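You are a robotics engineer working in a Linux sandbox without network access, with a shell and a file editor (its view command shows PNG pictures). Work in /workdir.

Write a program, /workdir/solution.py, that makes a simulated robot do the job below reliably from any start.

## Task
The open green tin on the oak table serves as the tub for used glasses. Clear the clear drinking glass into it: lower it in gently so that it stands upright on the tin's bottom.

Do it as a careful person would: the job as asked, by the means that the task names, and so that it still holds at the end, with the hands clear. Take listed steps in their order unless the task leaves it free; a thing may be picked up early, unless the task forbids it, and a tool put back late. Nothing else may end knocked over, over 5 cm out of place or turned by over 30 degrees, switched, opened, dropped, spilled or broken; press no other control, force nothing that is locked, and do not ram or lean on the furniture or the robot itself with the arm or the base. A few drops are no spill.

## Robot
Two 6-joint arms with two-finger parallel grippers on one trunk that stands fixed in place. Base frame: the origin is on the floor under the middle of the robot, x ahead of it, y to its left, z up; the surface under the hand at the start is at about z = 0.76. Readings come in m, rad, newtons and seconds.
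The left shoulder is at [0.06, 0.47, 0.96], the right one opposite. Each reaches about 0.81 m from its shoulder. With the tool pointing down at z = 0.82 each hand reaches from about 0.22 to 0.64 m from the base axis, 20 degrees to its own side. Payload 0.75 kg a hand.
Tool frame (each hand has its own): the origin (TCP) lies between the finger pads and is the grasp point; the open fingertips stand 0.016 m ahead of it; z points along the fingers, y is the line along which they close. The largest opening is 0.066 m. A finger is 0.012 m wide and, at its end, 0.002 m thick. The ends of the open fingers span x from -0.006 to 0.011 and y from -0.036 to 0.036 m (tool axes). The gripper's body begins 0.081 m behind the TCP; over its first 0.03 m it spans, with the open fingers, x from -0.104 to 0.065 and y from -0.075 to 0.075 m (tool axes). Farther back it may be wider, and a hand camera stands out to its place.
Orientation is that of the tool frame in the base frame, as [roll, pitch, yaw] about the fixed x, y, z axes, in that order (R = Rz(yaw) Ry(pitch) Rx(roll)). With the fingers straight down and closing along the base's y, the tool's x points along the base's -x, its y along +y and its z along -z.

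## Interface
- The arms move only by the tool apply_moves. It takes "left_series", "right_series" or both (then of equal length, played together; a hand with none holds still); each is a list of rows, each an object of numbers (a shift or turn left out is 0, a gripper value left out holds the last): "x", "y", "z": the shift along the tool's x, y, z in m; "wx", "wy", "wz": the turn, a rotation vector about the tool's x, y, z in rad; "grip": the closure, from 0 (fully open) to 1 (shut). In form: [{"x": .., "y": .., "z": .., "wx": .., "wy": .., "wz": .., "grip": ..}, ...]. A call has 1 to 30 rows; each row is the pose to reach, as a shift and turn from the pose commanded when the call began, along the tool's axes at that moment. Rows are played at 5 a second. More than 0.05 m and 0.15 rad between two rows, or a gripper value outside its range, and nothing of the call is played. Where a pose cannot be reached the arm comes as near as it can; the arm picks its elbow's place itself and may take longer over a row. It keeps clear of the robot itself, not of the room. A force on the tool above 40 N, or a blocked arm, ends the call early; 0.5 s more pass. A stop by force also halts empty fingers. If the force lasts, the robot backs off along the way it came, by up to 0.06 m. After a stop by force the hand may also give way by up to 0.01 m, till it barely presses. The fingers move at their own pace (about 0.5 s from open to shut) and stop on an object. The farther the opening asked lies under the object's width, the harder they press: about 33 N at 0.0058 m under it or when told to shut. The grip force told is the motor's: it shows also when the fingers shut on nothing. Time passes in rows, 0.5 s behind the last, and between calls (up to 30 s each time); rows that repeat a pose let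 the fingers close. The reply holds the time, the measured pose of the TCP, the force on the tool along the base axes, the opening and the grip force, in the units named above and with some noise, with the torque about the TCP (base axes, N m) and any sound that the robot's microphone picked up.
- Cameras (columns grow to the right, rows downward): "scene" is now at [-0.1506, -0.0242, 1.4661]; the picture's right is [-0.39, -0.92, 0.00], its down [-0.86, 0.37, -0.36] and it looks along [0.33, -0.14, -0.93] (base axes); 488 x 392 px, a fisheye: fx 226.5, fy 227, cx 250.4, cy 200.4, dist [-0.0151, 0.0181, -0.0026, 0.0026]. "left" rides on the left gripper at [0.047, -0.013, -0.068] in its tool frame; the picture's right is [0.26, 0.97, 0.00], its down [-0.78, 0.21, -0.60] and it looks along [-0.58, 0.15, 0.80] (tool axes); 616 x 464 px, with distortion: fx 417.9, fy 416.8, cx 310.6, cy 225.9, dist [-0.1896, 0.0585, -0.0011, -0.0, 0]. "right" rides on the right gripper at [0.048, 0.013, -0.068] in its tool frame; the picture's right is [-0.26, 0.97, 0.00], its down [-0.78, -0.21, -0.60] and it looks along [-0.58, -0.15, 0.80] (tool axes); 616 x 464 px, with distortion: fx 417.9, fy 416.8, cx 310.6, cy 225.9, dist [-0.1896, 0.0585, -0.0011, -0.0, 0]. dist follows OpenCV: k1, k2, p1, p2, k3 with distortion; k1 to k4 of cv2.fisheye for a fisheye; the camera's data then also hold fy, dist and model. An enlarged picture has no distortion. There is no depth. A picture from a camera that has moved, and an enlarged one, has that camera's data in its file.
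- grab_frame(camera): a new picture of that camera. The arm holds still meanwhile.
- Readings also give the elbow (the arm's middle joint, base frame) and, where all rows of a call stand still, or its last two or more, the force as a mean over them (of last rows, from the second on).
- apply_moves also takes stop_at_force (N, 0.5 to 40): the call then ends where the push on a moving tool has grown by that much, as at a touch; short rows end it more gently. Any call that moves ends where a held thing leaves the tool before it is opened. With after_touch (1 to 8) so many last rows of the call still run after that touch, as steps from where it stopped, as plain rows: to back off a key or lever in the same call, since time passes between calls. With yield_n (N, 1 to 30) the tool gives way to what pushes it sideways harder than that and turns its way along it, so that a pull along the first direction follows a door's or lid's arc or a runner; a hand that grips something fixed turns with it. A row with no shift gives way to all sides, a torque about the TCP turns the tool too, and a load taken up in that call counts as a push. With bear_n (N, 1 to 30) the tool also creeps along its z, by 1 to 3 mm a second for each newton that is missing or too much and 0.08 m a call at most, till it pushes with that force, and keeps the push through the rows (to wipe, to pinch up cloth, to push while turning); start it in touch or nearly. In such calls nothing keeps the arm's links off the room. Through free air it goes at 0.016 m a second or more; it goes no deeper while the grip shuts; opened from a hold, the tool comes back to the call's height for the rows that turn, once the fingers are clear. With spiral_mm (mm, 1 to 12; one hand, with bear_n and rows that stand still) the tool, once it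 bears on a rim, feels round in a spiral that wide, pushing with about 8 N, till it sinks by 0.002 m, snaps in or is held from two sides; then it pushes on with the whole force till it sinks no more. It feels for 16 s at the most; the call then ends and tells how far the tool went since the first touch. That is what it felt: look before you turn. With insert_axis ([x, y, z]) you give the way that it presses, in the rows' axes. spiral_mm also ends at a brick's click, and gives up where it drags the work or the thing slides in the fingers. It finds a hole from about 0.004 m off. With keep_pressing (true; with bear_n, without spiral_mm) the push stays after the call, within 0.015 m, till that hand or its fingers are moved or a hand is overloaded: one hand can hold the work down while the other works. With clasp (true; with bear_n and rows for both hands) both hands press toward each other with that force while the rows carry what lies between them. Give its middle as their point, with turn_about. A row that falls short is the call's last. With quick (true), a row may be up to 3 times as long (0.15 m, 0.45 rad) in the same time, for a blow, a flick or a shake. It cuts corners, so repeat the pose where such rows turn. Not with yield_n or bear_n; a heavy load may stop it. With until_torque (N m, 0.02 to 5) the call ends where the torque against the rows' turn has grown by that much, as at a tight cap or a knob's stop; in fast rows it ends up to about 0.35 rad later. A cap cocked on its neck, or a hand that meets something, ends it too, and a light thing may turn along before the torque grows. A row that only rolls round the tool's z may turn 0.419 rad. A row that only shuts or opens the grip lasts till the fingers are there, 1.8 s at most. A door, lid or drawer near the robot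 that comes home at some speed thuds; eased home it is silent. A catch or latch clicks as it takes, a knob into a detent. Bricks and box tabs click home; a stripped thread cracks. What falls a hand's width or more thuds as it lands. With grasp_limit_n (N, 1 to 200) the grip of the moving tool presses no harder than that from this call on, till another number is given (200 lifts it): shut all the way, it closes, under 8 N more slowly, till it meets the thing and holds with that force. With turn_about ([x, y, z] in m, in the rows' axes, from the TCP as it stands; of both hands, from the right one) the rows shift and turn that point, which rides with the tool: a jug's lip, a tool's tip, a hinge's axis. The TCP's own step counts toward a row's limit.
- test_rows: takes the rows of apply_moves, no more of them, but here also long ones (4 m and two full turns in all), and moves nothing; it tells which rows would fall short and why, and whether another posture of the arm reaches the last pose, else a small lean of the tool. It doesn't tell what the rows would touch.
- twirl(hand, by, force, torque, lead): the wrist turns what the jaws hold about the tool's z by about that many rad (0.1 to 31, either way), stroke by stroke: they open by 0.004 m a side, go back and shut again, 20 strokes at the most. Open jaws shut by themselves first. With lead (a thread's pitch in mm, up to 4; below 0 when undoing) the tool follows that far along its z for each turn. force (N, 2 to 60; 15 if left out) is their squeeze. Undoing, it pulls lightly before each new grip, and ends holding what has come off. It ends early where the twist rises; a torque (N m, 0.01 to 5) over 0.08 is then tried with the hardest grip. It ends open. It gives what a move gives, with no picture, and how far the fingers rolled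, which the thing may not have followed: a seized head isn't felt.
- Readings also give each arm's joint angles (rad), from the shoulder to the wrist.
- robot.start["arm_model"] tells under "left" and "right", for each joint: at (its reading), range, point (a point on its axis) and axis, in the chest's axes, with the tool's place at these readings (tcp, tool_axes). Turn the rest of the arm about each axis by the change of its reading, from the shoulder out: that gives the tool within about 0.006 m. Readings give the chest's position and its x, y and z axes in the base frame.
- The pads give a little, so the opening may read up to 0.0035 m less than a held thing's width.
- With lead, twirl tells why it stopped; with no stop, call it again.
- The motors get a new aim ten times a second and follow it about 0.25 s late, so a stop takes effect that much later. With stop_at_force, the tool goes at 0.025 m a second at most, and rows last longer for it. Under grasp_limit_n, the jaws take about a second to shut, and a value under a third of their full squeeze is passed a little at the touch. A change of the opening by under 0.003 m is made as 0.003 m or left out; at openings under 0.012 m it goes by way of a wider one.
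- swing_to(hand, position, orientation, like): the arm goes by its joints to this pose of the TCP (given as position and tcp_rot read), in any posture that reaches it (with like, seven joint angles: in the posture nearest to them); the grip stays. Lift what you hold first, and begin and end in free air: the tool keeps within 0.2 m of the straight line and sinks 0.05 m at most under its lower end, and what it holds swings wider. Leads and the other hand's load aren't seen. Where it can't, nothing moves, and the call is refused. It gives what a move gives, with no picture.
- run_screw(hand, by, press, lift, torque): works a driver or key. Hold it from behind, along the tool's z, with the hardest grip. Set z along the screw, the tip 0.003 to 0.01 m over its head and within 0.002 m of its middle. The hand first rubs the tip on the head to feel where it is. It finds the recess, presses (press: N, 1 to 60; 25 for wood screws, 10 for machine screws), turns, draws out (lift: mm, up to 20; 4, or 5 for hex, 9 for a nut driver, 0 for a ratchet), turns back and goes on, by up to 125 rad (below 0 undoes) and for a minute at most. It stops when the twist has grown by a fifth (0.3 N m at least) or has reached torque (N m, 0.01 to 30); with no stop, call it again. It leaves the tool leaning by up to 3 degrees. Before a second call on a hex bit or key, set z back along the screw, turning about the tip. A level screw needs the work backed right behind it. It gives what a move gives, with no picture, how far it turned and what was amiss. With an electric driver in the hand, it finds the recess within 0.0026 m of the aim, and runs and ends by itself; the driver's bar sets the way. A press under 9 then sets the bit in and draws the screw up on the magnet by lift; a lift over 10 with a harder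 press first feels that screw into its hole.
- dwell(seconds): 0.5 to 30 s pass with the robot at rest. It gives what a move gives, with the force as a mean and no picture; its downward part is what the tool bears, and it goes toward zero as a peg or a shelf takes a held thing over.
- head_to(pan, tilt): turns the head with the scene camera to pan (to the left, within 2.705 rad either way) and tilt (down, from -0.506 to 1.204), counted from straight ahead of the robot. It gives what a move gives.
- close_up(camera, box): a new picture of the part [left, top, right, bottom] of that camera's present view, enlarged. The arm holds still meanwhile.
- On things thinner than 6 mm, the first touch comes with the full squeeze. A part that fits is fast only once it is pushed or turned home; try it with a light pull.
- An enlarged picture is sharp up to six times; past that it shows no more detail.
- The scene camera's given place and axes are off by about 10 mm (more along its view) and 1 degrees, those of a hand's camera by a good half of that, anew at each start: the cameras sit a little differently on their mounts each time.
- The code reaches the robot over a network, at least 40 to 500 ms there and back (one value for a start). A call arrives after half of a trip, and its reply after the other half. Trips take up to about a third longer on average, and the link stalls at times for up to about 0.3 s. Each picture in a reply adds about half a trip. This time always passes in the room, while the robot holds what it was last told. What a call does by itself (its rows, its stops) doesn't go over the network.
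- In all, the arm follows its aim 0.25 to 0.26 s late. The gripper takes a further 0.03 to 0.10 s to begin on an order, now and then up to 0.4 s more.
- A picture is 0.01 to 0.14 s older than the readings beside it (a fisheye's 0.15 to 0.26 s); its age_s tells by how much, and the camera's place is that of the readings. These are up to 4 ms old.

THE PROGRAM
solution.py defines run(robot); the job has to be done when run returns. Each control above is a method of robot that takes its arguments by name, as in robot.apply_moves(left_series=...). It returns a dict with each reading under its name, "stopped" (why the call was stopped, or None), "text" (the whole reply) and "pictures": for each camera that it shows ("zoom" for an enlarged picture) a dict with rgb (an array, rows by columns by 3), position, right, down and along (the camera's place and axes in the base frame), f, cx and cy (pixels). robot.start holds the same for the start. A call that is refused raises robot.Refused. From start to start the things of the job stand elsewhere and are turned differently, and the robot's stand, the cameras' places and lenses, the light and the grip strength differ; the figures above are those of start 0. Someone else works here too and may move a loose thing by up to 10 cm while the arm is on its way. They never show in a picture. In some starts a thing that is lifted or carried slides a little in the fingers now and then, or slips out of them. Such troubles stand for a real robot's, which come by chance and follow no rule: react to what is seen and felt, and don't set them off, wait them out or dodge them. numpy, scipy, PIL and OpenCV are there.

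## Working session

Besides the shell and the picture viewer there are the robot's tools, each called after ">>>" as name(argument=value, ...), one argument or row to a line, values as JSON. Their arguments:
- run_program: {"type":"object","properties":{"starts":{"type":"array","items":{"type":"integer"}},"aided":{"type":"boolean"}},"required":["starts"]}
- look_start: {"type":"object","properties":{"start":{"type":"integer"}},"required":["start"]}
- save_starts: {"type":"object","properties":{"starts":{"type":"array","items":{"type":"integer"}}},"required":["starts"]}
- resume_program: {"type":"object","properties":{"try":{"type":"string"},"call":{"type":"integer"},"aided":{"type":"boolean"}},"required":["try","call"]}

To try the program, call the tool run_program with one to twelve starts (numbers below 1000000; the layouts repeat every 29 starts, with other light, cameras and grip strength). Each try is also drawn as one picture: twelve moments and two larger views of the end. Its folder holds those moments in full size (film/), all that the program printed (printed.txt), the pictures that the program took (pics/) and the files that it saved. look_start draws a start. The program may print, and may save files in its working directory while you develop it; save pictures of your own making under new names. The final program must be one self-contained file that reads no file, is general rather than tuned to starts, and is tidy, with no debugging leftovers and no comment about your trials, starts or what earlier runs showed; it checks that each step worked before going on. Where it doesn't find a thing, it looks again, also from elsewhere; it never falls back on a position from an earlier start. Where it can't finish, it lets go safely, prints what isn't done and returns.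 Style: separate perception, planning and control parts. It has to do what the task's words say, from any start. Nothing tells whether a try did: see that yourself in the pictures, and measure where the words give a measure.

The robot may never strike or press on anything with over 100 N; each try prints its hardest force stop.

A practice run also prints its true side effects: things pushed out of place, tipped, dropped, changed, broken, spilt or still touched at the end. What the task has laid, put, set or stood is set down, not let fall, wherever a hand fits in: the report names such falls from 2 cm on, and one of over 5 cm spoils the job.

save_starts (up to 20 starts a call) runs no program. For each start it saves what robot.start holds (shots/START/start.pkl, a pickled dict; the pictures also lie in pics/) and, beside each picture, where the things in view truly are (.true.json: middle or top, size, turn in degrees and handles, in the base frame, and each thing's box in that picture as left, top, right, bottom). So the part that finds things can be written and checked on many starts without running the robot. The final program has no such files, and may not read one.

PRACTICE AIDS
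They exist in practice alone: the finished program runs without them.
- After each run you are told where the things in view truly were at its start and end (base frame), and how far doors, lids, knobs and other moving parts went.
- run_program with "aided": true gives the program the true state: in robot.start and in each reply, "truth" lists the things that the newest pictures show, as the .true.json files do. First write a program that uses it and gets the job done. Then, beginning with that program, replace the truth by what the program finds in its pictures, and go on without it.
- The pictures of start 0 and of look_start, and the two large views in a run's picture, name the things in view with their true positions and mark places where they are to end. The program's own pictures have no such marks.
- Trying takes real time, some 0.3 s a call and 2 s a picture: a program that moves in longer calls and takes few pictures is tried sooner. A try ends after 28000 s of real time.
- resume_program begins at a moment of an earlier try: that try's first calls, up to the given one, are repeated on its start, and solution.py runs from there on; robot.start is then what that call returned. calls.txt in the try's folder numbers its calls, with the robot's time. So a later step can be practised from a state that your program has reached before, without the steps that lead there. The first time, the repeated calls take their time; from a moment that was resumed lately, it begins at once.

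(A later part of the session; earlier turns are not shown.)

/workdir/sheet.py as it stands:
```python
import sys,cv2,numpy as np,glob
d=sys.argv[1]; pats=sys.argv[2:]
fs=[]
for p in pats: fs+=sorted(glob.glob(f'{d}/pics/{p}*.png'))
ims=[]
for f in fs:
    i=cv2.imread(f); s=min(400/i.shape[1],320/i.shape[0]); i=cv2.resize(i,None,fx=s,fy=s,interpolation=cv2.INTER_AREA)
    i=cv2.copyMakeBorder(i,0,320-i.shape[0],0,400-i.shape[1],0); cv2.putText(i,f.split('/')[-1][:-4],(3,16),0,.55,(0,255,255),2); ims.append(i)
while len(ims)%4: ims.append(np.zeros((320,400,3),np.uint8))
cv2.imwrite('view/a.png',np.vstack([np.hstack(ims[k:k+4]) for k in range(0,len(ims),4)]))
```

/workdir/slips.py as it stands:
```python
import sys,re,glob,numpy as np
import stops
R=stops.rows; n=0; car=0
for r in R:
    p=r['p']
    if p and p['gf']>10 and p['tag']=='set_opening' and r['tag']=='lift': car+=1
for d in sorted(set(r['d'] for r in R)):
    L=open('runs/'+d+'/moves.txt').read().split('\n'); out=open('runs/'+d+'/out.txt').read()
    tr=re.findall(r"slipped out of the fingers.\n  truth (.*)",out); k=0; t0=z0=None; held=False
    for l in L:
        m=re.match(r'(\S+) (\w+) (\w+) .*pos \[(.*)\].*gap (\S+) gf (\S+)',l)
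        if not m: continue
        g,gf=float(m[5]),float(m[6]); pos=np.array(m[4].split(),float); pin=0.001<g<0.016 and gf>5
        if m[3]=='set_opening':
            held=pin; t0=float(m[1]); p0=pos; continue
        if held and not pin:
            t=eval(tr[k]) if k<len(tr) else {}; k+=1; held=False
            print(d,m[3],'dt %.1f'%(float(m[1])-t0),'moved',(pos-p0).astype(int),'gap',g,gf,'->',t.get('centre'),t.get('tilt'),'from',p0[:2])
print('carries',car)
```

>>> run_program(
  starts=[343,344,345,346,347,350,352,353,362,363,379,391],
)

```text
start 343: the program ran to its end; ended at 295 s after 241 calls; force stops 0; side effects: none; picture: runs/036_start343/film.png
truly, at the start (base frame, m): tumbler middle [0.641, 0.344, 0.806], turned 49.0 degrees; games tin middle [0.542, 0.641, 0.802], turned -97.0 degrees; remote power key middle [0.427, 0.812, 0.784], slid to -0.0 (shut 0.0, open 0.002)
truly, at the end (base frame, m): tumbler middle [0.548, 0.636, 0.81], turned 43.0 degrees; games tin middle [0.542, 0.641, 0.802], turned -97.0 degrees
truly, parts that move: remote power key slides from 0 (shut) to 2 (open) mm: -0 at the start, -0 to -0 on the way, -0 at the end; remote louder key slides from 0 (shut) to 2 (open) mm: -0 at the start, -0 to -0 on the way, -0 at the end; remote channel key slides from 0 (shut) to 2 (open) mm: -0 at the start, -0 to -0 on the way, -0 at the end; remote quieter key slides from 0 (shut) to 2 (open) mm: -0 at the start, -0 to -0 on the way, -0 at the end; remote mute key slides from 0 (shut) to 2 (open) mm: -0 at the start, -0 to -0 on the way, -0 at the end; right table drawer slides from 0 (shut) to 330 (open) mm: 0 at the start, 0 to 0 on the way, 0 at the end; left table drawer slides from 0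 (shut) to 330 (open) mm: 0 at the start, 0 to 0 on the way, 0 at the end
Setback: the glass is no longer where it was seen.
Setback: the tin is not to be seen where it was.
Setback: the tin is not to be seen where it was.
Setback: the tin is not to be seen where it was.
Setback: the tin is not to be seen where it was.
Done: the glass stands upright in the tin.

start 344: the program ran to its end; ended at 64 s after 51 calls; force stops 0; side effects: none; picture: runs/036_start344/film.png
truly, at the start (base frame, m): tumbler middle [0.293, -0.212, 0.806], turned 144.0 degrees; games tin middle [0.399, 0.012, 0.802], turned -143.0 degrees; remote louder key middle [0.506, 0.27, 0.784], slid to -0.0 (shut 0.0, open 0.002); remote quieter key middle [0.53, 0.27, 0.784], slid to -0.0 (shut 0.0, open 0.002); television remote middle [0.541, 0.28, 0.772], turned 180.0 degrees
truly, at the end (base frame, m): tumbler middle [0.401, 0.019, 0.81], turned 126.0 degrees; games tin middle [0.399, 0.012, 0.802], turned -143.0 degrees; lid middle [0.37, 0.55, 0.777], turned 90.0 degrees; mug middle [0.522, -0.56, 0.807], turned -120.0 degrees; teaspoon middle [0.512, -0.44, 0.767], turned 170.0 degrees; remote power key middle [0.472, 0.272, 0.784], slid to -0.0 (shut 0.0, open 0.002); remote channel key middle [0.506, 0.29, 0.784], slid to -0.0 (shut 0.0, open 0.002); remote louder key middle [0.506, 0.27, 0.784], slid to -0.0 (shut 0.0, open 0.002); remote mute key middle [0.53, 0.29, 0.784], slid to -0.0 (shut 0.0, open 0.002); remote quieter key middle [0.53, 0.27, 0.784], slid to -0.0 (shut 0.0, open 0.002); mug middle [0.522, -0.72, 0.807], turned -70.0 degrees
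truly, parts that move: remote louder key slides from 0 (shut) to 2 (open) mm: -0 at the start, -0 to -0 on the way, -0 at the end; remote quieter key slides from 0 (shut) to 2 (open) mm: -0 at the start, -0 to -0 on the way, -0 at the end; spray trigger turns from 0 (shut) to 20 (open) degrees: -0 at the start, -0 to -0 on the way, -0 at the end; remote power key slides from 0 (shut) to 2 (open) mm: -0 at the start, -0 to -0 on the way, -0 at the end; remote channel key slides from 0 (shut) to 2 (open) mm: -0 at the start, -0 to -0 on the way, -0 at the end; remote mute key slides from 0 (shut) to 2 (open) mm: -0 at the start, -0 to -0 on the way, -0 at the end
Done: the glass stands upright in the tin.

start 345: the program ran to its end; ended at 86 s after 61 calls; force stops 0; side effects: none; picture: runs/036_start345/film.png
truly, at the start (base frame, m): tumbler middle [0.391, -0.655, 0.806], turned -100.0 degrees; games tin middle [0.612, -0.405, 0.802], turned 49.0 degrees
truly, at the end (base frame, m): tumbler middle [0.62, -0.392, 0.81], turned -85.0 degrees; games tin middle [0.612, -0.405, 0.802], turned 49.0 degrees
truly, parts that move: remote power key slides from 0 (shut) to 2 (open) mm: -0 at the start, -0 to -0 on the way, -0 at the end; right table drawer slides from 0 (shut) to 330 (open) mm: 0 at the start, 0 to 0 on the way, 0 at the end; remote louder key slides from 0 (shut) to 2 (open) mm: -0 at the start, -0 to -0 on the way, -0 at the end; remote channel key slides from 0 (shut) to 2 (open) mm: -0 at the start, -0 to -0 on the way, -0 at the end; remote quieter key slides from 0 (shut) to 2 (open) mm: -0 at the start, -0 to -0 on the way, -0 at the end; remote mute key slides from 0 (shut) to 2 (open) mm: -0 at the start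, -0 to -0 on the way, -0 at the end; left table drawer slides from 0 (shut) to 330 (open) mm: 0 at the start, 0 to 0 on the way, 0 at the end
Setback: the glass is no longer where it was seen.
Done: the glass stands upright in the tin.

start 346: the program ran to its end; ended at 68 s after 58 calls; force stops 0; side effects: none; picture: runs/036_start346/film.png
truly, at the start (base frame, m): tumbler middle [0.344, -0.122, 0.806], turned 151.0 degrees; games tin middle [0.401, 0.115, 0.802], turned 100.0 degrees; remote power key middle [0.459, 0.372, 0.784], slid to -0.0 (shut 0.0, open 0.002); television remote middle [0.528, 0.38, 0.772], turned 180.0 degrees; teaspoon middle [0.499, -0.34, 0.767], turned 170.0 degrees; mug middle [0.509, -0.46, 0.807], turned -120.0 degrees
truly, at the end (base frame, m): tumbler middle [0.398, 0.112, 0.81], turned 147.0 degrees; games tin middle [0.401, 0.115, 0.802], turned 100.0 degrees; remote power key middle [0.459, 0.372, 0.784], slid to -0.0 (shut 0.0, open 0.002); mug middle [0.509, -0.46, 0.807], turned -120.0 degrees; lid middle [0.37, 0.65, 0.777], turned 90.0 degrees; remote channel key middle [0.493, 0.39, 0.784], slid to -0.0 (shut 0.0, open 0.002); remote louder key middle [0.493, 0.37, 0.784], slid to -0.0 (shut 0.0, open 0.002); mug middle [0.508, -0.62, 0.807], turned -70.0 degrees; remote mute key middle [0.517, 0.39, 0.784], slid to -0.0 (shut 0.0, open 0.002); remote quieter key middle [0.517, 0.37, 0.784], slid to -0.0 (shut 0.0, open 0.002); teaspoon middle [0.499, -0.34, 0.767], turned 170.0 degrees; television remote middle [0.528, 0.38, 0.772], turned 180.0 degrees
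truly, parts that move: remote power key slides from 0 (shut) to 2 (open) mm: -0 at the start, -0 to -0 on the way, -0 at the end; remote channel key slides from 0 (shut) to 2 (open) mm: -0 at the start, -0 to -0 on the way, -0 at the end; remote louder key slides from 0 (shut) to 2 (open) mm: -0 at the start, -0 to -0 on the way, -0 at the end; remote mute key slides from 0 (shut) to 2 (open) mm: -0 at the start, -0 to -0 on the way, -0 at the end; remote quieter key slides from 0 (shut) to 2 (open) mm: -0 at the start, -0 to -0 on the way, -0 at the end; right table drawer slides from 0 (shut) to 330 (open) mm: 0 at the start, 0 to 0 on the way, 0 at the end
Done: the glass stands upright in the tin.

start 347: the program ran to its end; ended at 77 s after 58 calls; force stops 0; side effects: none; picture: runs/036_start347/film.png
truly, at the start (base frame, m): tumbler middle [0.327, -0.083, 0.806], turned -131.0 degrees; games tin middle [0.328, 0.12, 0.802], turned -9.0 degrees; remote power key middle [0.489, 0.272, 0.784], slid to -0.0 (shut 0.0, open 0.002); remote louder key middle [0.523, 0.27, 0.784], slid to -0.0 (shut 0.0, open 0.002); remote channel key middle [0.523, 0.29, 0.784], slid to -0.0 (shut 0.0, open 0.002)
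truly, at the end (base frame, m): tumbler middle [0.324, 0.115, 0.81], turned -155.0 degrees; games tin middle [0.328, 0.12, 0.802], turned -9.0 degrees; lid middle [0.37, 0.55, 0.777], turned 90.0 degrees; teaspoon middle [0.529, -0.44, 0.767], turned 170.0 degrees; mug middle [0.539, -0.56, 0.807], turned -120.0 degrees; remote power key middle [0.489, 0.272, 0.784], slid to -0.0 (shut 0.0, open 0.002); remote channel key middle [0.523, 0.29, 0.784], slid to -0.0 (shut 0.0, open 0.002); remote louder key middle [0.523, 0.27, 0.784], slid to -0.0 (shut 0.0, open 0.002)
truly, parts that move: remote power key slides from 0 (shut) to 2 (open) mm: -0 at the start, -0 to -0 on the way, -0 at the end; remote louder key slides from 0 (shut) to 2 (open) mm: -0 at the start, -0 to -0 on the way, -0 at the end; remote channel key slides from 0 (shut) to 2 (open) mm: -0 at the start, -0 to -0 on the way, -0 at the end; remote mute key slides from 0 (shut) to 2 (open) mm: -0 at the start, -0 to -0 on the way, -0 at the end; remote quieter key slides from 0 (shut) to 2 (open) mm: -0 at the start, -0 to -0 on the way, -0 at the end; left table drawer slides from 0 (shut) to 330 (open) mm: 0 at the start, 0 to 0 on the way, 0 at the end
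Done: the glass stands upright in the tin.

start 350: the program ran to its end; ended at 147 s after 107 calls; force stops 2, the hardest at 40 N; side effects: none; picture: runs/036_start350/film.png
truly, at the start (base frame, m): tumbler middle [0.705, -0.156, 0.806], turned 67.0 degrees; games tin middle [0.683, 0.189, 0.802], turned 144.0 degrees
truly, at the end (base frame, m): tumbler middle [0.661, 0.192, 0.81], turned 47.0 degrees; games tin middle [0.683, 0.189, 0.802], turned 144.0 degrees
truly, parts that move: right table drawer slides from 0 (shut) to 330 (open) mm: 0 at the start, 0 to 0 on the way, 0 at the end; remote louder key slides from 0 (shut) to 2 (open) mm: -0 at the start, -0 to -0 on the way, -0 at the end; remote channel key slides from 0 (shut) to 2 (open) mm: -0 at the start, -0 to -0 on the way, -0 at the end; remote quieter key slides from 0 (shut) to 2 (open) mm: -0 at the start, -0 to -0 on the way, -0 at the end; remote mute key slides from 0 (shut) to 2 (open) mm: -0 at the start, -0 to -0 on the way, -0 at the end; left table drawer slides from 0 (shut) to 330 (open) mm: 0 at the start, 0 to 0 on the way, 0 at the end
Setback: the glass is no longer where it was seen.
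Done: the glass stands upright in the tin.

start 352: the program ran to its end; ended at 113 s after 91 calls; force stops 0; side effects: none; picture: runs/036_start352/film.png
truly, at the start (base frame, m): tumbler middle [0.503, -0.138, 0.806], turned 89.0 degrees; games tin middle [0.44, 0.14, 0.802], turned 88.0 degrees
truly, at the end (base frame, m): tumbler middle [0.436, 0.145, 0.81], turned 77.0 degrees; games tin middle [0.44, 0.14, 0.802], turned 88.0 degrees; lid middle [0.37, 0.65, 0.777], turned 90.0 degrees
truly, parts that move: remote power key slides from 0 (shut) to 2 (open) mm: -0 at the start, -0 to -0 on the way, -0 at the end; remote louder key slides from 0 (shut) to 2 (open) mm: -0 at the start, -0 to -0 on the way, -0 at the end; remote channel key slides from 0 (shut) to 2 (open) mm: -0 at the start, -0 to -0 on the way, -0 at the end; right table drawer slides from 0 (shut) to 330 (open) mm: 0 at the start, 0 to 0 on the way, 0 at the end; remote quieter key slides from 0 (shut) to 2 (open) mm: -0 at the start, -0 to -0 on the way, -0 at the end; remote mute key slides from 0 (shut) to 2 (open) mm: -0 at the start, -0 to -0 on the way, -0 at the end
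Done: the glass stands upright in the tin.

start 353: the program ran to its end; ended at 122 s after 81 calls; force stops 0; side effects: none; picture: runs/036_start353/film.png
truly, at the start (base frame, m): tumbler middle [0.441, -0.165, 0.806], turned 11.0 degrees; games tin middle [0.459, 0.137, 0.802], turned -163.0 degrees; lid middle [0.42, 0.5, 0.777], turned 90.0 degrees; remote power key middle [0.657, 0.222, 0.784], slid to -0.0 (shut 0.0, open 0.002); left table drawer middle [0.46, 0.25, 0.65], slid to 0.0 (shut 0.0, open 0.33); sponge middle [0.65, 0.35, 0.776]; remote channel key middle [0.691, 0.24, 0.784], slid to -0.0 (shut 0.0, open 0.002); remote louder key middle [0.691, 0.22, 0.784], slid to -0.0 (shut 0.0, open 0.002)
truly, at the end (base frame, m): tumbler middle [0.45, 0.116, 0.81], turned 39.0 degrees; games tin middle [0.459, 0.137, 0.802], turned -163.0 degrees; lid middle [0.42, 0.5, 0.777], turned 90.0 degrees
truly, parts that move: remote power key slides from 0 (shut) to 2 (open) mm: -0 at the start, -0 to -0 on the way, -0 at the end; left table drawer slides from 0 (shut) to 330 (open) mm: 0 at the start, 0 to 0 on the way, 0 at the end; remote channel key slides from 0 (shut) to 2 (open) mm: -0 at the start, -0 to -0 on the way, -0 at the end; remote louder key slides from 0 (shut) to 2 (open) mm: -0 at the start, -0 to -0 on the way, -0 at the end; spray trigger turns from 0 (shut) to 20 (open) degrees: -0 at the start, -0 to -0 on the way, -0 at the end; right table drawer slides from 0 (shut) to 330 (open) mm: 0 at the start, 0 to 0 on the way, 0 at the end; remote quieter key slides from 0 (shut) to 2 (open) mm: -0 at the start, -0 to -0 on the way, -0 at the end; remote mute key slides from 0 (shut) to 2 (open) mm: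 -0 at the start, -0 to -0 on the way, -0 at the end
Done: the glass stands upright in the tin.

start 362: the program ran to its end; ended at 186 s after 115 calls; force stops 0; side effects: none; picture: runs/036_start362/film.png
truly, at the start (base frame, m): tumbler middle [0.656, -0.142, 0.806], turned 3.0 degrees; games tin middle [0.681, 0.235, 0.802], turned -137.0 degrees
truly, at the end (base frame, m): tumbler middle [0.662, 0.225, 0.81], turned 30.0 degrees; games tin middle [0.681, 0.235, 0.802], turned -137.0 degrees
truly, parts that move: remote power key slides from 0 (shut) to 2 (open) mm: -0 at the start, -0 to -0 on the way, -0 at the end; remote louder key slides from 0 (shut) to 2 (open) mm: -0 at the start, -0 to -0 on the way, -0 at the end; remote channel key slides from 0 (shut) to 2 (open) mm: -0 at the start, -0 to -0 on the way, -0 at the end; right table drawer slides from 0 (shut) to 330 (open) mm: 0 at the start, 0 to 0 on the way, 0 at the end; left table drawer slides from 0 (shut) to 330 (open) mm: 0 at the start, 0 to 0 on the way, 0 at the end; remote quieter key slides from 0 (shut) to 2 (open) mm: -0 at the start, -0 to -0 on the way, -0 at the end; remote mute key slides from 0 (shut) to 2 (open) mm: -0 at the start, -0 to -0 on the way, -0 at the end
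Setback: the glass slipped out of the fingers.
Done: the glass stands upright in the tin.

start 363: the program ran to its end; ended at 291 s after 293 calls; force stops 0; side effects: tumbler was dropped, not set down; picture: runs/036_start363/film.png
truly, at the start (base frame, m): tumbler middle [0.675, -0.151, 0.806], turned 40.0 degrees; games tin middle [0.681, 0.223, 0.802], turned 129.0 degrees
truly, at the end (base frame, m): tumbler middle [-0.029, -0.38, 0.038], turned 115.0 degrees; games tin middle [0.681, 0.223, 0.802], turned 129.0 degrees
truly, parts that move: remote power key slides from 0 (shut) to 2 (open) mm: -0 at the start, -0 to -0 on the way, -0 at the end; right table drawer slides from 0 (shut) to 330 (open) mm: 0 at the start, 0 to 0 on the way, 0 at the end; remote louder key slides from 0 (shut) to 2 (open) mm: -0 at the start, -0 to -0 on the way, -0 at the end; remote quieter key slides from 0 (shut) to 2 (open) mm: -0 at the start, -0 to -0 on the way, -0 at the end; remote channel key slides from 0 (shut) to 2 (open) mm: -0 at the start, -0 to -0 on the way, -0 at the end
Setback: the glass is no longer where it was seen.
Setback: the glass slipped out of the fingers.
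Setback: the glass slipped out of the fingers.
The glass lies on its side.
Setback: the glass lies where it cannot be stood up.
The glass lies on its side.
Setback: the glass lies where it cannot be stood up.
Not done: the glass was not lowered to stand in the tin (the glass lies where it cannot be stood up).

start 379: the program ran to its end; ended at 127 s after 98 calls; force stops 0; side effects: none; picture: runs/036_start379/film.png
truly, at the start (base frame, m): tumbler middle [0.705, -0.156, 0.806], turned 67.0 degrees; games tin middle [0.683, 0.189, 0.802], turned 144.0 degrees
truly, at the end (base frame, m): tumbler middle [0.666, 0.186, 0.81], turned 53.0 degrees; games tin middle [0.683, 0.189, 0.802], turned 144.0 degrees
truly, parts that move: right table drawer slides from 0 (shut) to 330 (open) mm: 0 at the start, 0 to 0 on the way, 0 at the end; remote power key slides from 0 (shut) to 2 (open) mm: -0 at the start, -0 to -0 on the way, -0 at the end; remote louder key slides from 0 (shut) to 2 (open) mm: -0 at the start, -0 to -0 on the way, -0 at the end; remote channel key slides from 0 (shut) to 2 (open) mm: -0 at the start, -0 to -0 on the way, -0 at the end; remote quieter key slides from 0 (shut) to 2 (open) mm: -0 at the start, -0 to -0 on the way, -0 at the end; remote mute key slides from 0 (shut) to 2 (open) mm: -0 at the start, -0 to -0 on the way, -0 at the end; left table drawer slides from 0 (shut) to 330 (open) mm: 0 at the start, 0 to 0 on the way, 0 at the end
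Done: the glass stands upright in the tin.

start 391: the program ran to its end; ended at 115 s after 97 calls; force stops 0; side effects: none; picture: runs/036_start391/film.png
truly, at the start (base frame, m): tumbler middle [0.656, -0.142, 0.806], turned 3.0 degrees; games tin middle [0.681, 0.235, 0.802], turned -137.0 degrees
truly, at the end (base frame, m): tumbler middle [0.653, 0.242, 0.81], turned 24.0 degrees; games tin middle [0.681, 0.235, 0.802], turned -137.0 degrees
truly, parts that move: remote power key slides from 0 (shut) to 2 (open) mm: -0 at the start, -0 to -0 on the way, -0 at the end; right table drawer slides from 0 (shut) to 330 (open) mm: 0 at the start, 0 to 0 on the way, 0 at the end; remote louder key slides from 0 (shut) to 2 (open) mm: -0 at the start, -0 to -0 on the way, -0 at the end; left table drawer slides from 0 (shut) to 330 (open) mm: 0 at the start, 0 to 0 on the way, 0 at the end; remote channel key slides from 0 (shut) to 2 (open) mm: -0 at the start, -0 to -0 on the way, -0 at the end; remote quieter key slides from 0 (shut) to 2 (open) mm: -0 at the start, -0 to -0 on the way, -0 at the end; remote mute key slides from 0 (shut) to 2 (open) mm: -0 at the start, -0 to -0 on the way, -0 at the end
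Done: the glass stands upright in the tin.
```

View /workdir/runs/036_start363/film.png

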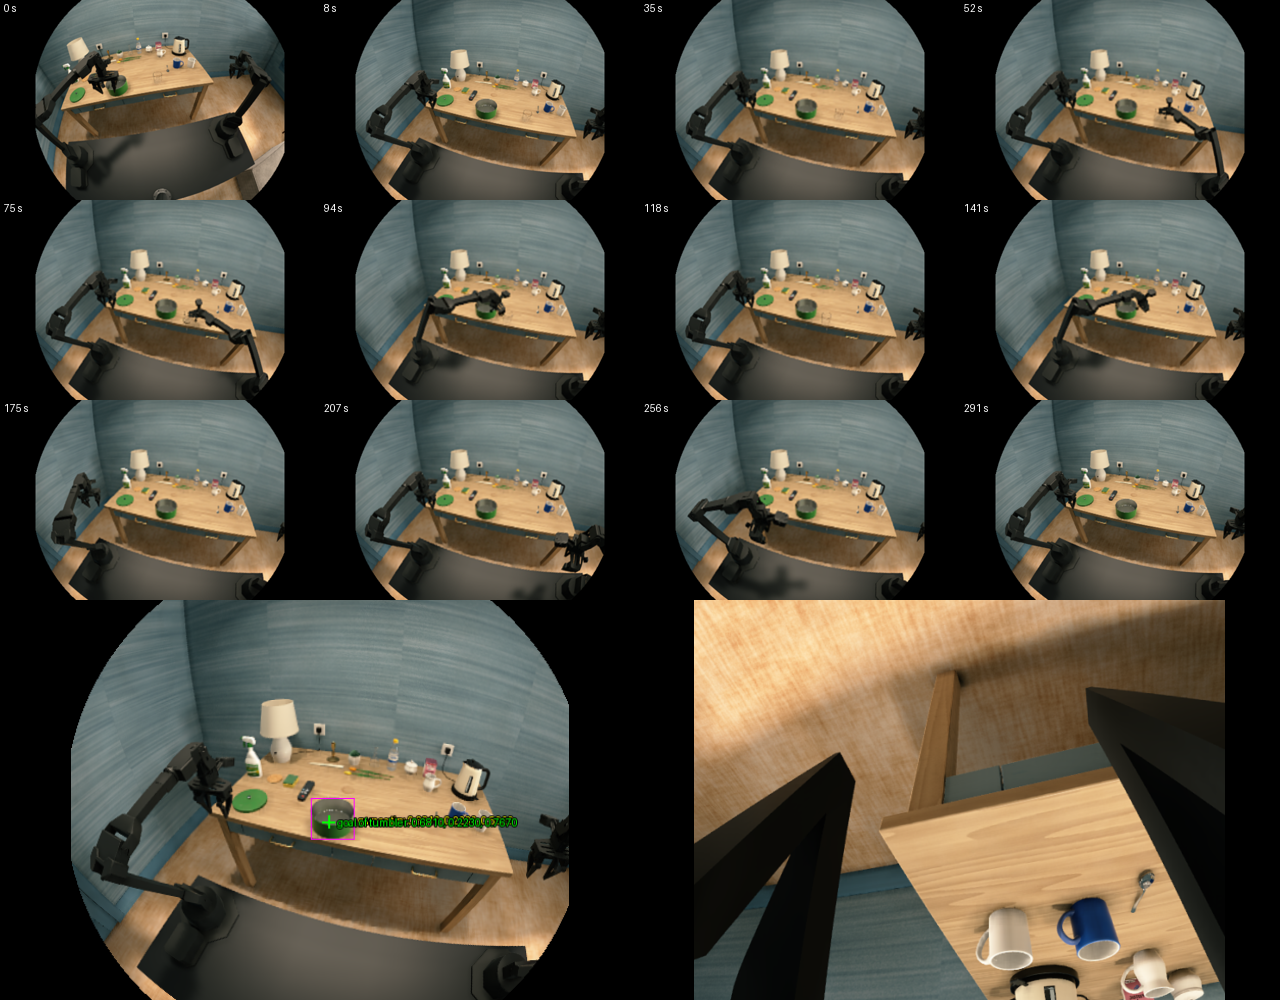

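```bash
cd /workdir; for s in 363; do echo == $s; cat runs/036_start$s/calls.txt | head -100 | awk '{printf "%s:%s:%s ",$1,$2,substr($4,1,5)} END{print ""}'; ls runs/036_start$s/pics | grep png | head -50| tr '\n' ' '; done; echo; cat runs/036_start343/calls.txt | head -130 | awk '{printf "%s:%s:%s ",$1,$2,substr($4,1,5)} END{print ""}'; ls runs/036_start343/pics | grep png | tr '\n' ' '
```

```text
== 363
1:2.6:apply 2:5.0:apply 3:6.4:head_ 4:6.6:grab_ 5:8.2:head_ 6:8.4:grab_ 7:8.7:close 8:9.1:close 9:9.6:close 10:12.8:apply 11:13.0:grab_ 12:13.5:close 13:16.4:apply 14:16.7:close 15:17.0:close 16:17.6:close 17:21.3:apply 18:21.6:grab_ 19:24.7:apply 20:25.6:apply 21:26.5:apply 22:27.4:apply 23:28.4:apply 24:28.6:grab_ 25:31.1:apply 26:35.0:apply 27:35.2:close 28:35.6:close 29:36.2:close 30:40.4:apply 31:40.6:grab_ 32:43.1:apply 33:44.0:apply 34:44.2:grab_ 35:46.1:apply 36:47.0:apply 37:48.6:apply 38:50.1:apply 39:51.6:apply 40:53.4:apply 41:54.5:apply 42:55.9:apply 43:58.4:apply 44:59.7:apply 45:60.8:apply 46:61.9:apply 47:63.1:apply 48:64.0:apply 49:64.9:apply 50:65.8:apply 51:66.7:apply 52:67.6:apply 53:68.5:apply 54:69.5:apply 55:70.4:apply 56:71.3:apply 57:72.2:apply 58:73.3:apply 59:74.2:apply 60:75.1:apply 61:76.0:apply 62:77.4:apply 63:79.8:apply 64:81.5:apply 65:83.7:apply 66:88.0:apply 67:89.1:apply 68:89.3:close 69:89.7:close 70:90.2:close 71:94.2:apply 72:94.4:grab_ 73:97.1:apply 74:97.3:grab_ 75:99.0:apply 76:99.9:apply 77:101.0:apply 78:102.6:apply 79:103.7:apply 80:105.2:apply 81:106.7:apply 82:107.9:apply 83:109.0:apply 84:111.5:apply 85:115.7:apply 86:116.8:apply 87:117.0:close 88:117.4:close 89:117.9:close 90:121.9:apply 91:122.1:grab_ 92:124.6:apply 93:124.8:grab_ 94:126.7:apply 95:127.6:apply 96:128.7:apply 97:130.4:apply 98:131.8:apply 99:133.5:apply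 100:135.4:apply 
000_left.png 000_right.png 000_scene.png 005_scene.png 007_scene.png 008_zoom.png 009_zoom.png 010_zoom.png 012_left.png 013_zoom.png 016_zoom.png 017_zoom.png 018_zoom.png 021_right.png 028_right.png 032_zoom.png 033_zoom.png 034_zoom.png 037_right.png 040_right.png 082_zoom.png 083_zoom.png 084_zoom.png 087_left.png 089_left.png 105_zoom.png 106_zoom.png 107_zoom.png 110_left.png 113_left.png 131_zoom.png 132_zoom.png 133_zoom.png 134_zoom.png 135_zoom.png 136_zoom.png 137_zoom.png 138_zoom.png 139_zoom.png 140_zoom.png 141_zoom.png 142_zoom.png 143_zoom.png 144_zoom.png 145_zoom.png 146_zoom.png 147_zoom.png 149_zoom.png 150_zoom.png 151_zoom.png 
1:1.0:apply 2:2.6:apply 3:4.0:head_ 4:4.1:grab_ 5:5.8:head_ 6:5.9:grab_ 7:6.0:close 8:6.2:close 9:6.6:close 10:8.5:apply 11:8.6:grab_ 12:8.9:close 13:10.9:apply 14:11.0:close 15:11.2:close 16:11.6:close 17:14.5:apply 18:14.6:grab_ 19:17.3:apply 20:17.4:grab_ 21:19.8:apply 22:20.7:apply 23:23.7:apply 24:23.8:close 25:24.0:close 26:24.4:close 27:27.5:apply 28:27.6:grab_ 29:30.2:apply 30:31.0:apply 31:31.1:grab_ 32:32.7:apply 33:33.9:apply 34:35.5:apply 35:36.6:apply 36:38.4:apply 37:40.1:apply 38:42.1:apply 39:44.5:apply 40:44.6:close 41:46.1:apply 42:47.5:apply 43:48.9:apply 44:50.2:apply 45:51.6:apply 46:53.0:apply 47:54.2:apply 48:55.4:apply 49:56.5:apply 50:57.5:apply 51:58.5:apply 52:59.3:apply 53:60.1:apply 54:61.0:apply 55:61.8:apply 56:62.7:apply 57:63.5:apply 58:64.5:apply 59:65.2:apply 60:66.0:apply 61:67.2:apply 62:69.8:apply 63:71.0:apply 64:72.8:apply 65:76.0:apply 66:77.9:apply 67:78.0:close 68:78.2:close 69:78.5:close 70:81.6:apply 71:81.7:grab_ 72:84.1:apply 73:84.9:apply 74:85.0:grab_ 75:86.3:apply 76:87.5:apply 77:89.3:apply 78:90.5:apply 79:92.3:apply 80:93.9:apply 81:94.9:apply 82:96.1:apply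 83:98.5:apply 84:98.5:close 85:100.1:apply 86:101.5:apply 87:102.9:apply 88:104.4:apply 89:105.8:apply 90:107.2:apply 91:108.4:apply 92:109.5:apply 93:110.5:apply 94:111.5:apply 95:112.5:apply 96:113.3:apply 97:114.1:apply 98:114.9:apply 99:115.7:apply 100:116.5:apply 101:117.3:apply 102:118.1:apply 103:118.9:apply 104:120.1:apply 105:122.9:apply 106:124.2:apply 107:126.0:apply 108:129.2:apply 109:131.0:apply 110:131.1:close 111:131.3:close 112:131.6:close 113:134.6:apply 114:134.7:grab_ 115:137.2:apply 116:138.1:apply 117:138.9:apply 118:139.7:apply 119:140.5:apply 120:140.5:grab_ 121:141.9:apply 122:143.9:apply 123:144.9:apply 124:145.8:apply 125:147.7:apply 126:148.4:apply 127:150.2:apply 128:152.2:apply 129:154.4:apply 130:154.5:close 
000_left.png 000_right.png 000_scene.png 004_scene.png 006_scene.png 007_zoom.png 008_zoom.png 009_zoom.png 011_left.png 012_zoom.png 015_zoom.png 016_zoom.png 017_zoom.png 019_left.png 022_left.png 027_zoom.png 028_zoom.png 029_zoom.png 031_left.png 035_left.png 046_zoom.png 079_zoom.png 080_zoom.png 081_zoom.png 084_left.png 087_left.png 099_zoom.png 130_zoom.png 131_zoom.png 132_zoom.png 135_left.png 141_left.png 153_zoom.png 182_zoom.png 183_zoom.png 184_zoom.png 187_left.png 190_left.png 200_zoom.png 228_zoom.png 229_zoom.png 230_zoom.png 232_left.png 234_left.png 244_zoom.png 248_zoom.png 272_zoom.png 273_zoom.png 274_zoom.png 276_zoom.png 
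```

```bash
cd /workdir && python3 sheet.py runs/036_start363 034 084 087 089 107 110 113 132; cp view/a.png view/b.png; python3 sheet.py runs/036_start343 027 029 046 099 153 200 244 248; sed -n 98,112p runs/036_start363/calls.txt
```

```text
98 131.8 s apply_moves
99 133.5 s apply_moves
100 135.4 s apply_moves
101 136.6 s apply_moves
102 138.0 s apply_moves
103 140.8 s apply_moves
104 142.0 s apply_moves
105 143.1 s apply_moves
106 147.2 s apply_moves
107 148.3 s apply_moves
108 148.6 s close_up
109 148.9 s close_up
110 149.4 s close_up
111 149.9 s close_up
112 150.4 s close_up
```

View /workdir/view/b.png

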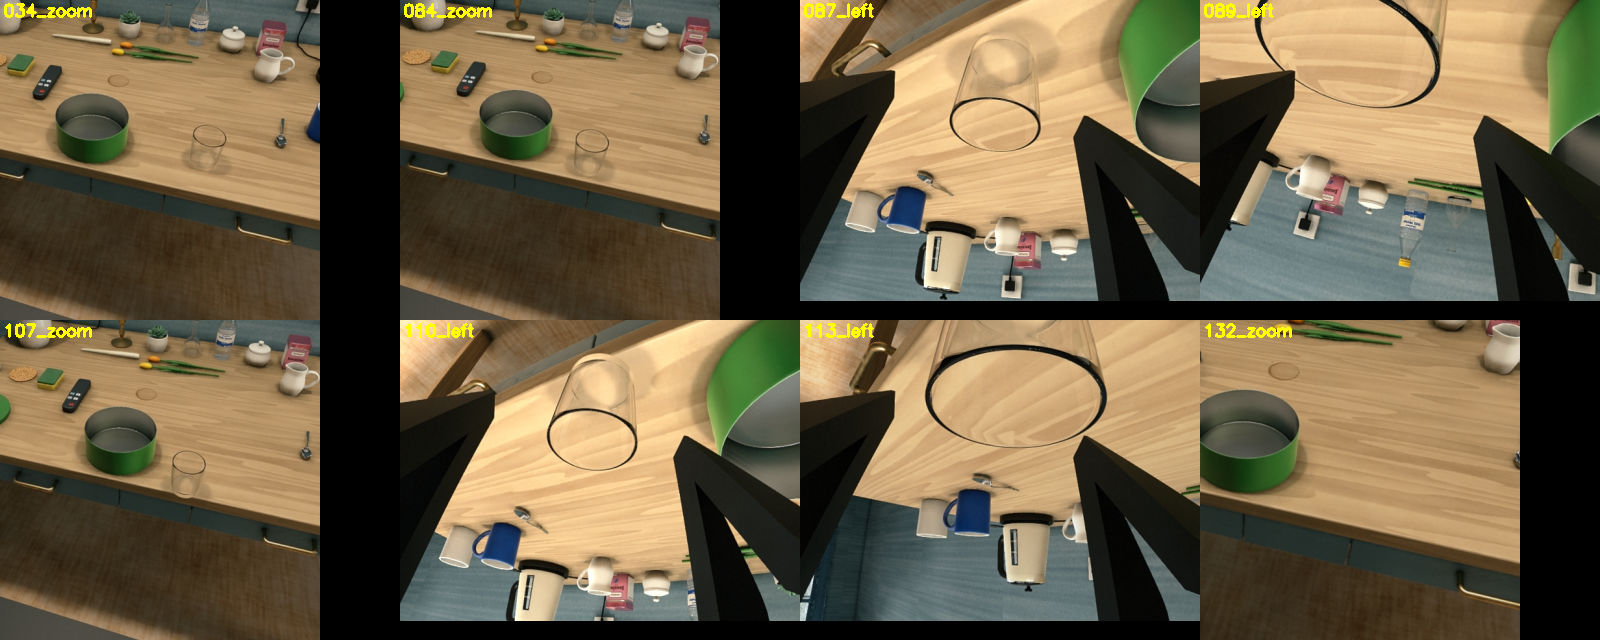

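View /workdir/view/a.png

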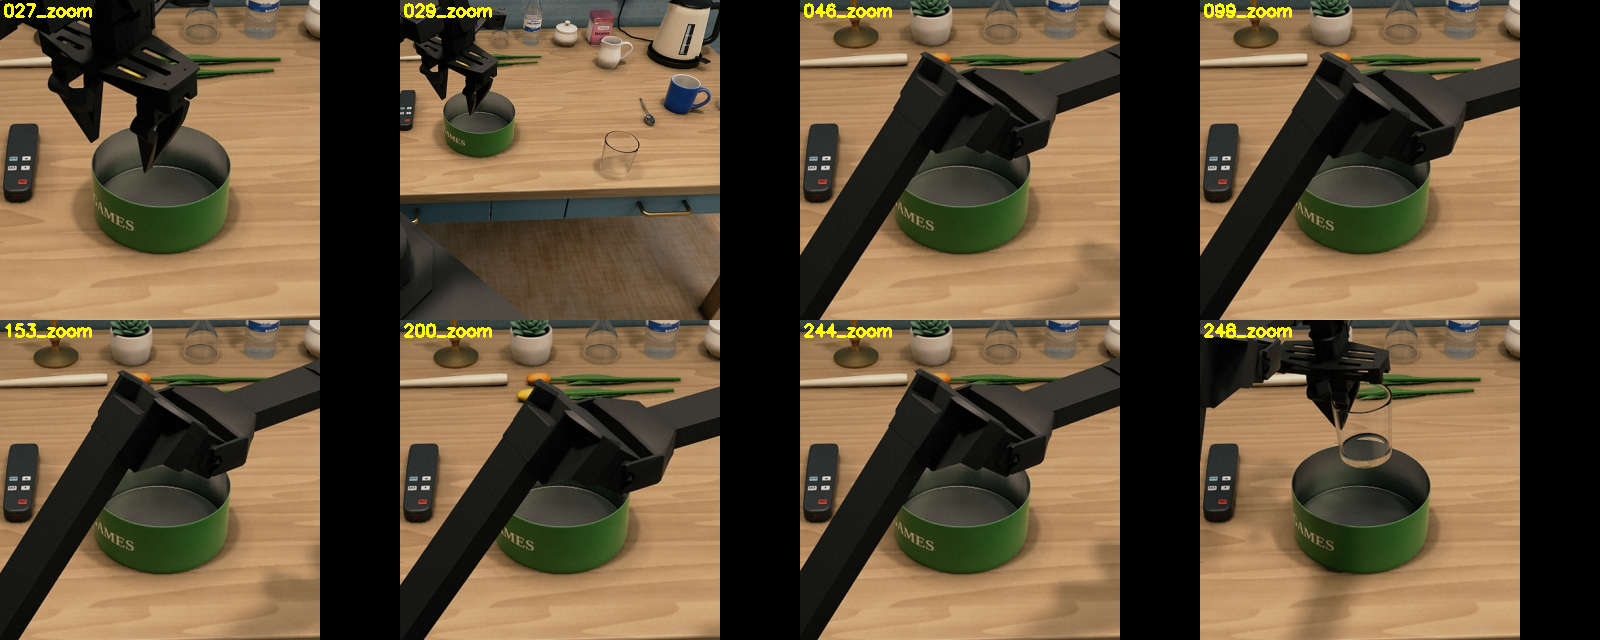

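```bash
cd /workdir && cat stops.py | head -20; python3 slips.py 2>&1 | tail -30; for s in 030_start2 030_start15 030_start14; do echo == $s; grep -E "^plan|closed|lifted|over|touch|hold lean" runs/$s/out.txt | cut -c1-150 | tail -13; done
```

```text
import sys,glob,re,numpy as np
rows=[]
for d in sorted(sum([glob.glob(f'runs/{r}_*') for r in sys.argv[1:]],[])):
    try: L=open(d+'/moves.txt').read().strip().split('\n')
    except: continue
    prev={}
    for l in L:
        m=re.match(r'(\S+) (\w+) (\w+) str (\S+) cmd r (\S+) z (\S+) pos \[(.*)\] Fr (\S+) Fz (\S+) \|F\| (\S+) (?:Fb (\S+) )?gap (\S+) gf (\S+) ?(STOP)?',l)
        if not m: continue
        r=dict(d=d[5:],t=float(m[1]),h=m[2],tag=m[3],s=float(m[4]),r=float(m[5]),z=float(m[6]),pos=np.array(m[7].split(),float),Fr=float(m[8]),Fb=float(m[11] or 'nan'),gf=float(m[13]),stop=bool(m[14]))
        r['p']=prev.get(m[2]); prev[m[2]]=r; rows.append(r)
if __name__=='__main__':
    # torque level per run/hand
    from collections import defaultdict
    T=defaultdict(lambda:[[],[]])
    for r in rows:
        h=np.sqrt(.303**2-(r['s']/2)**2)
        if r['r']<-60 and not r['stop']: T[r['d'],r['h']][0].append(r['Fr']*h)
        if r['r']>60 and not r['stop']: T[r['d'],r['h']][1].append(r['Fr']*h)
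    for k,v in T.items():
carries 0
== 030_start2
plan right 52.5 -1 [621  40 760] left
plan right 57.5 -1 [622  43 760] left
 closed t49.4 gap 0.0088 F 5.7 tcp [ 747 -125  858] str 0.586 | glass [ 744 -116  807] tilt 3 foot 0.759 intool [47  4 21]
  hold lean 57.5
 lifted t52.4 gap 0.0041 F -18.0 tcp [ 706 -152  895] str 0.541 | glass [ 718 -137  846] tilt 8 foot 0.795 intool [36  6 37]
 over t57.3 gap 0.0041 F 2.9 tcp [634  16 895] str 0.581 | glass [621  34 848] tilt 5 foot 0.797 intool [39 18 30]
 touch left 0.0006 t67.2 gap 0.0041 F 9.3 tcp [635  16 856] str 0.580 | glass [623  34 809] tilt 5 foot 0.758 intool [39 17 30]
plan left 40.0 -1 None left
 closed t96.0 gap 0.0069 F 4.7 tcp [604  23 845] str 0.571 | glass [622  34 808] tilt 3 foot 0.759 intool [23 18 31]
  hold lean 42.5
 lifted t100.9 gap 0.0068 F -12.8 tcp [573  43 971] str 0.556 | glass [594  57 934] tilt 3 foot 0.885 intool [23 22 32]
 over t106.7 gap 0.0062 F -10.1 tcp [659 190 974] str 0.547 | glass [673 208 939] tilt 7 foot 0.888 intool [20 19 31]
 touch left -0.0008 t127.4 gap 0.006 F 8.0 tcp [659 189 849] str 0.525 | glass [673 202 814] tilt 8 foot 0.762 intool [19 14 32]
== 030_start15
plan right 42.5 -1 [617  26 760] left
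plan right 42.5 -1 [618  27 760] left
 closed t49.9 gap 0.0069 F 4.7 tcp [ 691 -256  844] str 0.538 | glass [ 676 -224  808] tilt 3 foot 0.759 intool [25 32 29]
  hold lean 37.5
 lifted t52.2 gap 0.0069 F -11.7 tcp [ 687 -257  881] str 0.546 | glass [ 670 -226  845] tilt 4 foot 0.796 intool [26 31 30]
 over t60.8 gap 0.0069 F -0.2 tcp [623 -17 886] str 0.585 | glass [612  14 850] tilt 7 foot 0.798 intool [24 29 30]
 touch left 0.0017 t72.5 gap 0.0069 F 8.0 tcp [624 -14 845] str 0.586 | glass [612  17 810] tilt 7 foot 0.758 intool [24 29 30]
plan left 42.5 1 None left
 closed t103.2 gap 0.0064 F 4.0 tcp [628  54 844] str 0.576 | glass [611  19 808] tilt 3 foot 0.759 intool [ 31 -35  25]
  hold lean 40.0
 lifted t108.4 gap 0.0062 F -12.1 tcp [597  81 970] str 0.557 | glass [583  45 933] tilt 3 foot 0.884 intool [ 29 -35  28]
 over t117.2 gap 0.0062 F -10.0 tcp [674 271 969] str 0.543 | glass [655 236 931] tilt 3 foot 0.882 intool [ 31 -36  28]
 touch left 0.0021 t138.4 gap 0.0057 F 7.1 tcp [677 272 851] str 0.521 | glass [659 234 813] tilt 5 foot 0.763 intool [ 30 -38  30]
== 030_start14
plan right 42.5 -1 [614  32 760] left
plan right 45.0 -1 [614  41 760] left
 closed t197.8 gap 0.007 F 3.8 tcp [ 690 -143  842] str 0.569 | glass [ 674 -102  808] tilt 3 foot 0.759 intool [31 40 22]
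  hold lean 47.5
 lifted t201.1 gap 0.0067 F -12.8 tcp [ 659 -162  879] str 0.545 | glass [ 643 -122  845] tilt 2 foot 0.797 intool [30 40 23]
 over t207.7 gap 0.0067 F 1.8 tcp [625   2 878] str 0.584 | glass [605  43 846] tilt 9 foot 0.793 intool [29 42 24]
 touch left 0.0001 t219.1 gap 0.0067 F 8.4 tcp [628   2 844] str 0.585 | glass [607  44 811] tilt 9 foot 0.758 intool [29 43 23]
plan left 35.0 1 None left
 closed t255.7 gap 0.007 F 3.8 tcp [624  93 837] str 0.571 | glass [611  47 808] tilt 3 foot 0.759 intool [ 27 -44  21]
  hold lean 35.0
 lifted t261.4 gap 0.0064 F -11.6 tcp [595 116 963] str 0.557 | glass [585  70 936] tilt 6 foot 0.884 intool [ 24 -44  22]
 over t268.2 gap 0.0064 F 3.7 tcp [672 273 962] str 0.551 | glass [664 229 932] tilt 5 foot 0.881 intool [ 25 -42  24]
 touch left 0.0014 t291.2 gap 0.0061 F 8.2 tcp [674 274 842] str 0.530 | glass [665 225 814] tilt 7 foot 0.761 intool [ 25 -46  22]
```

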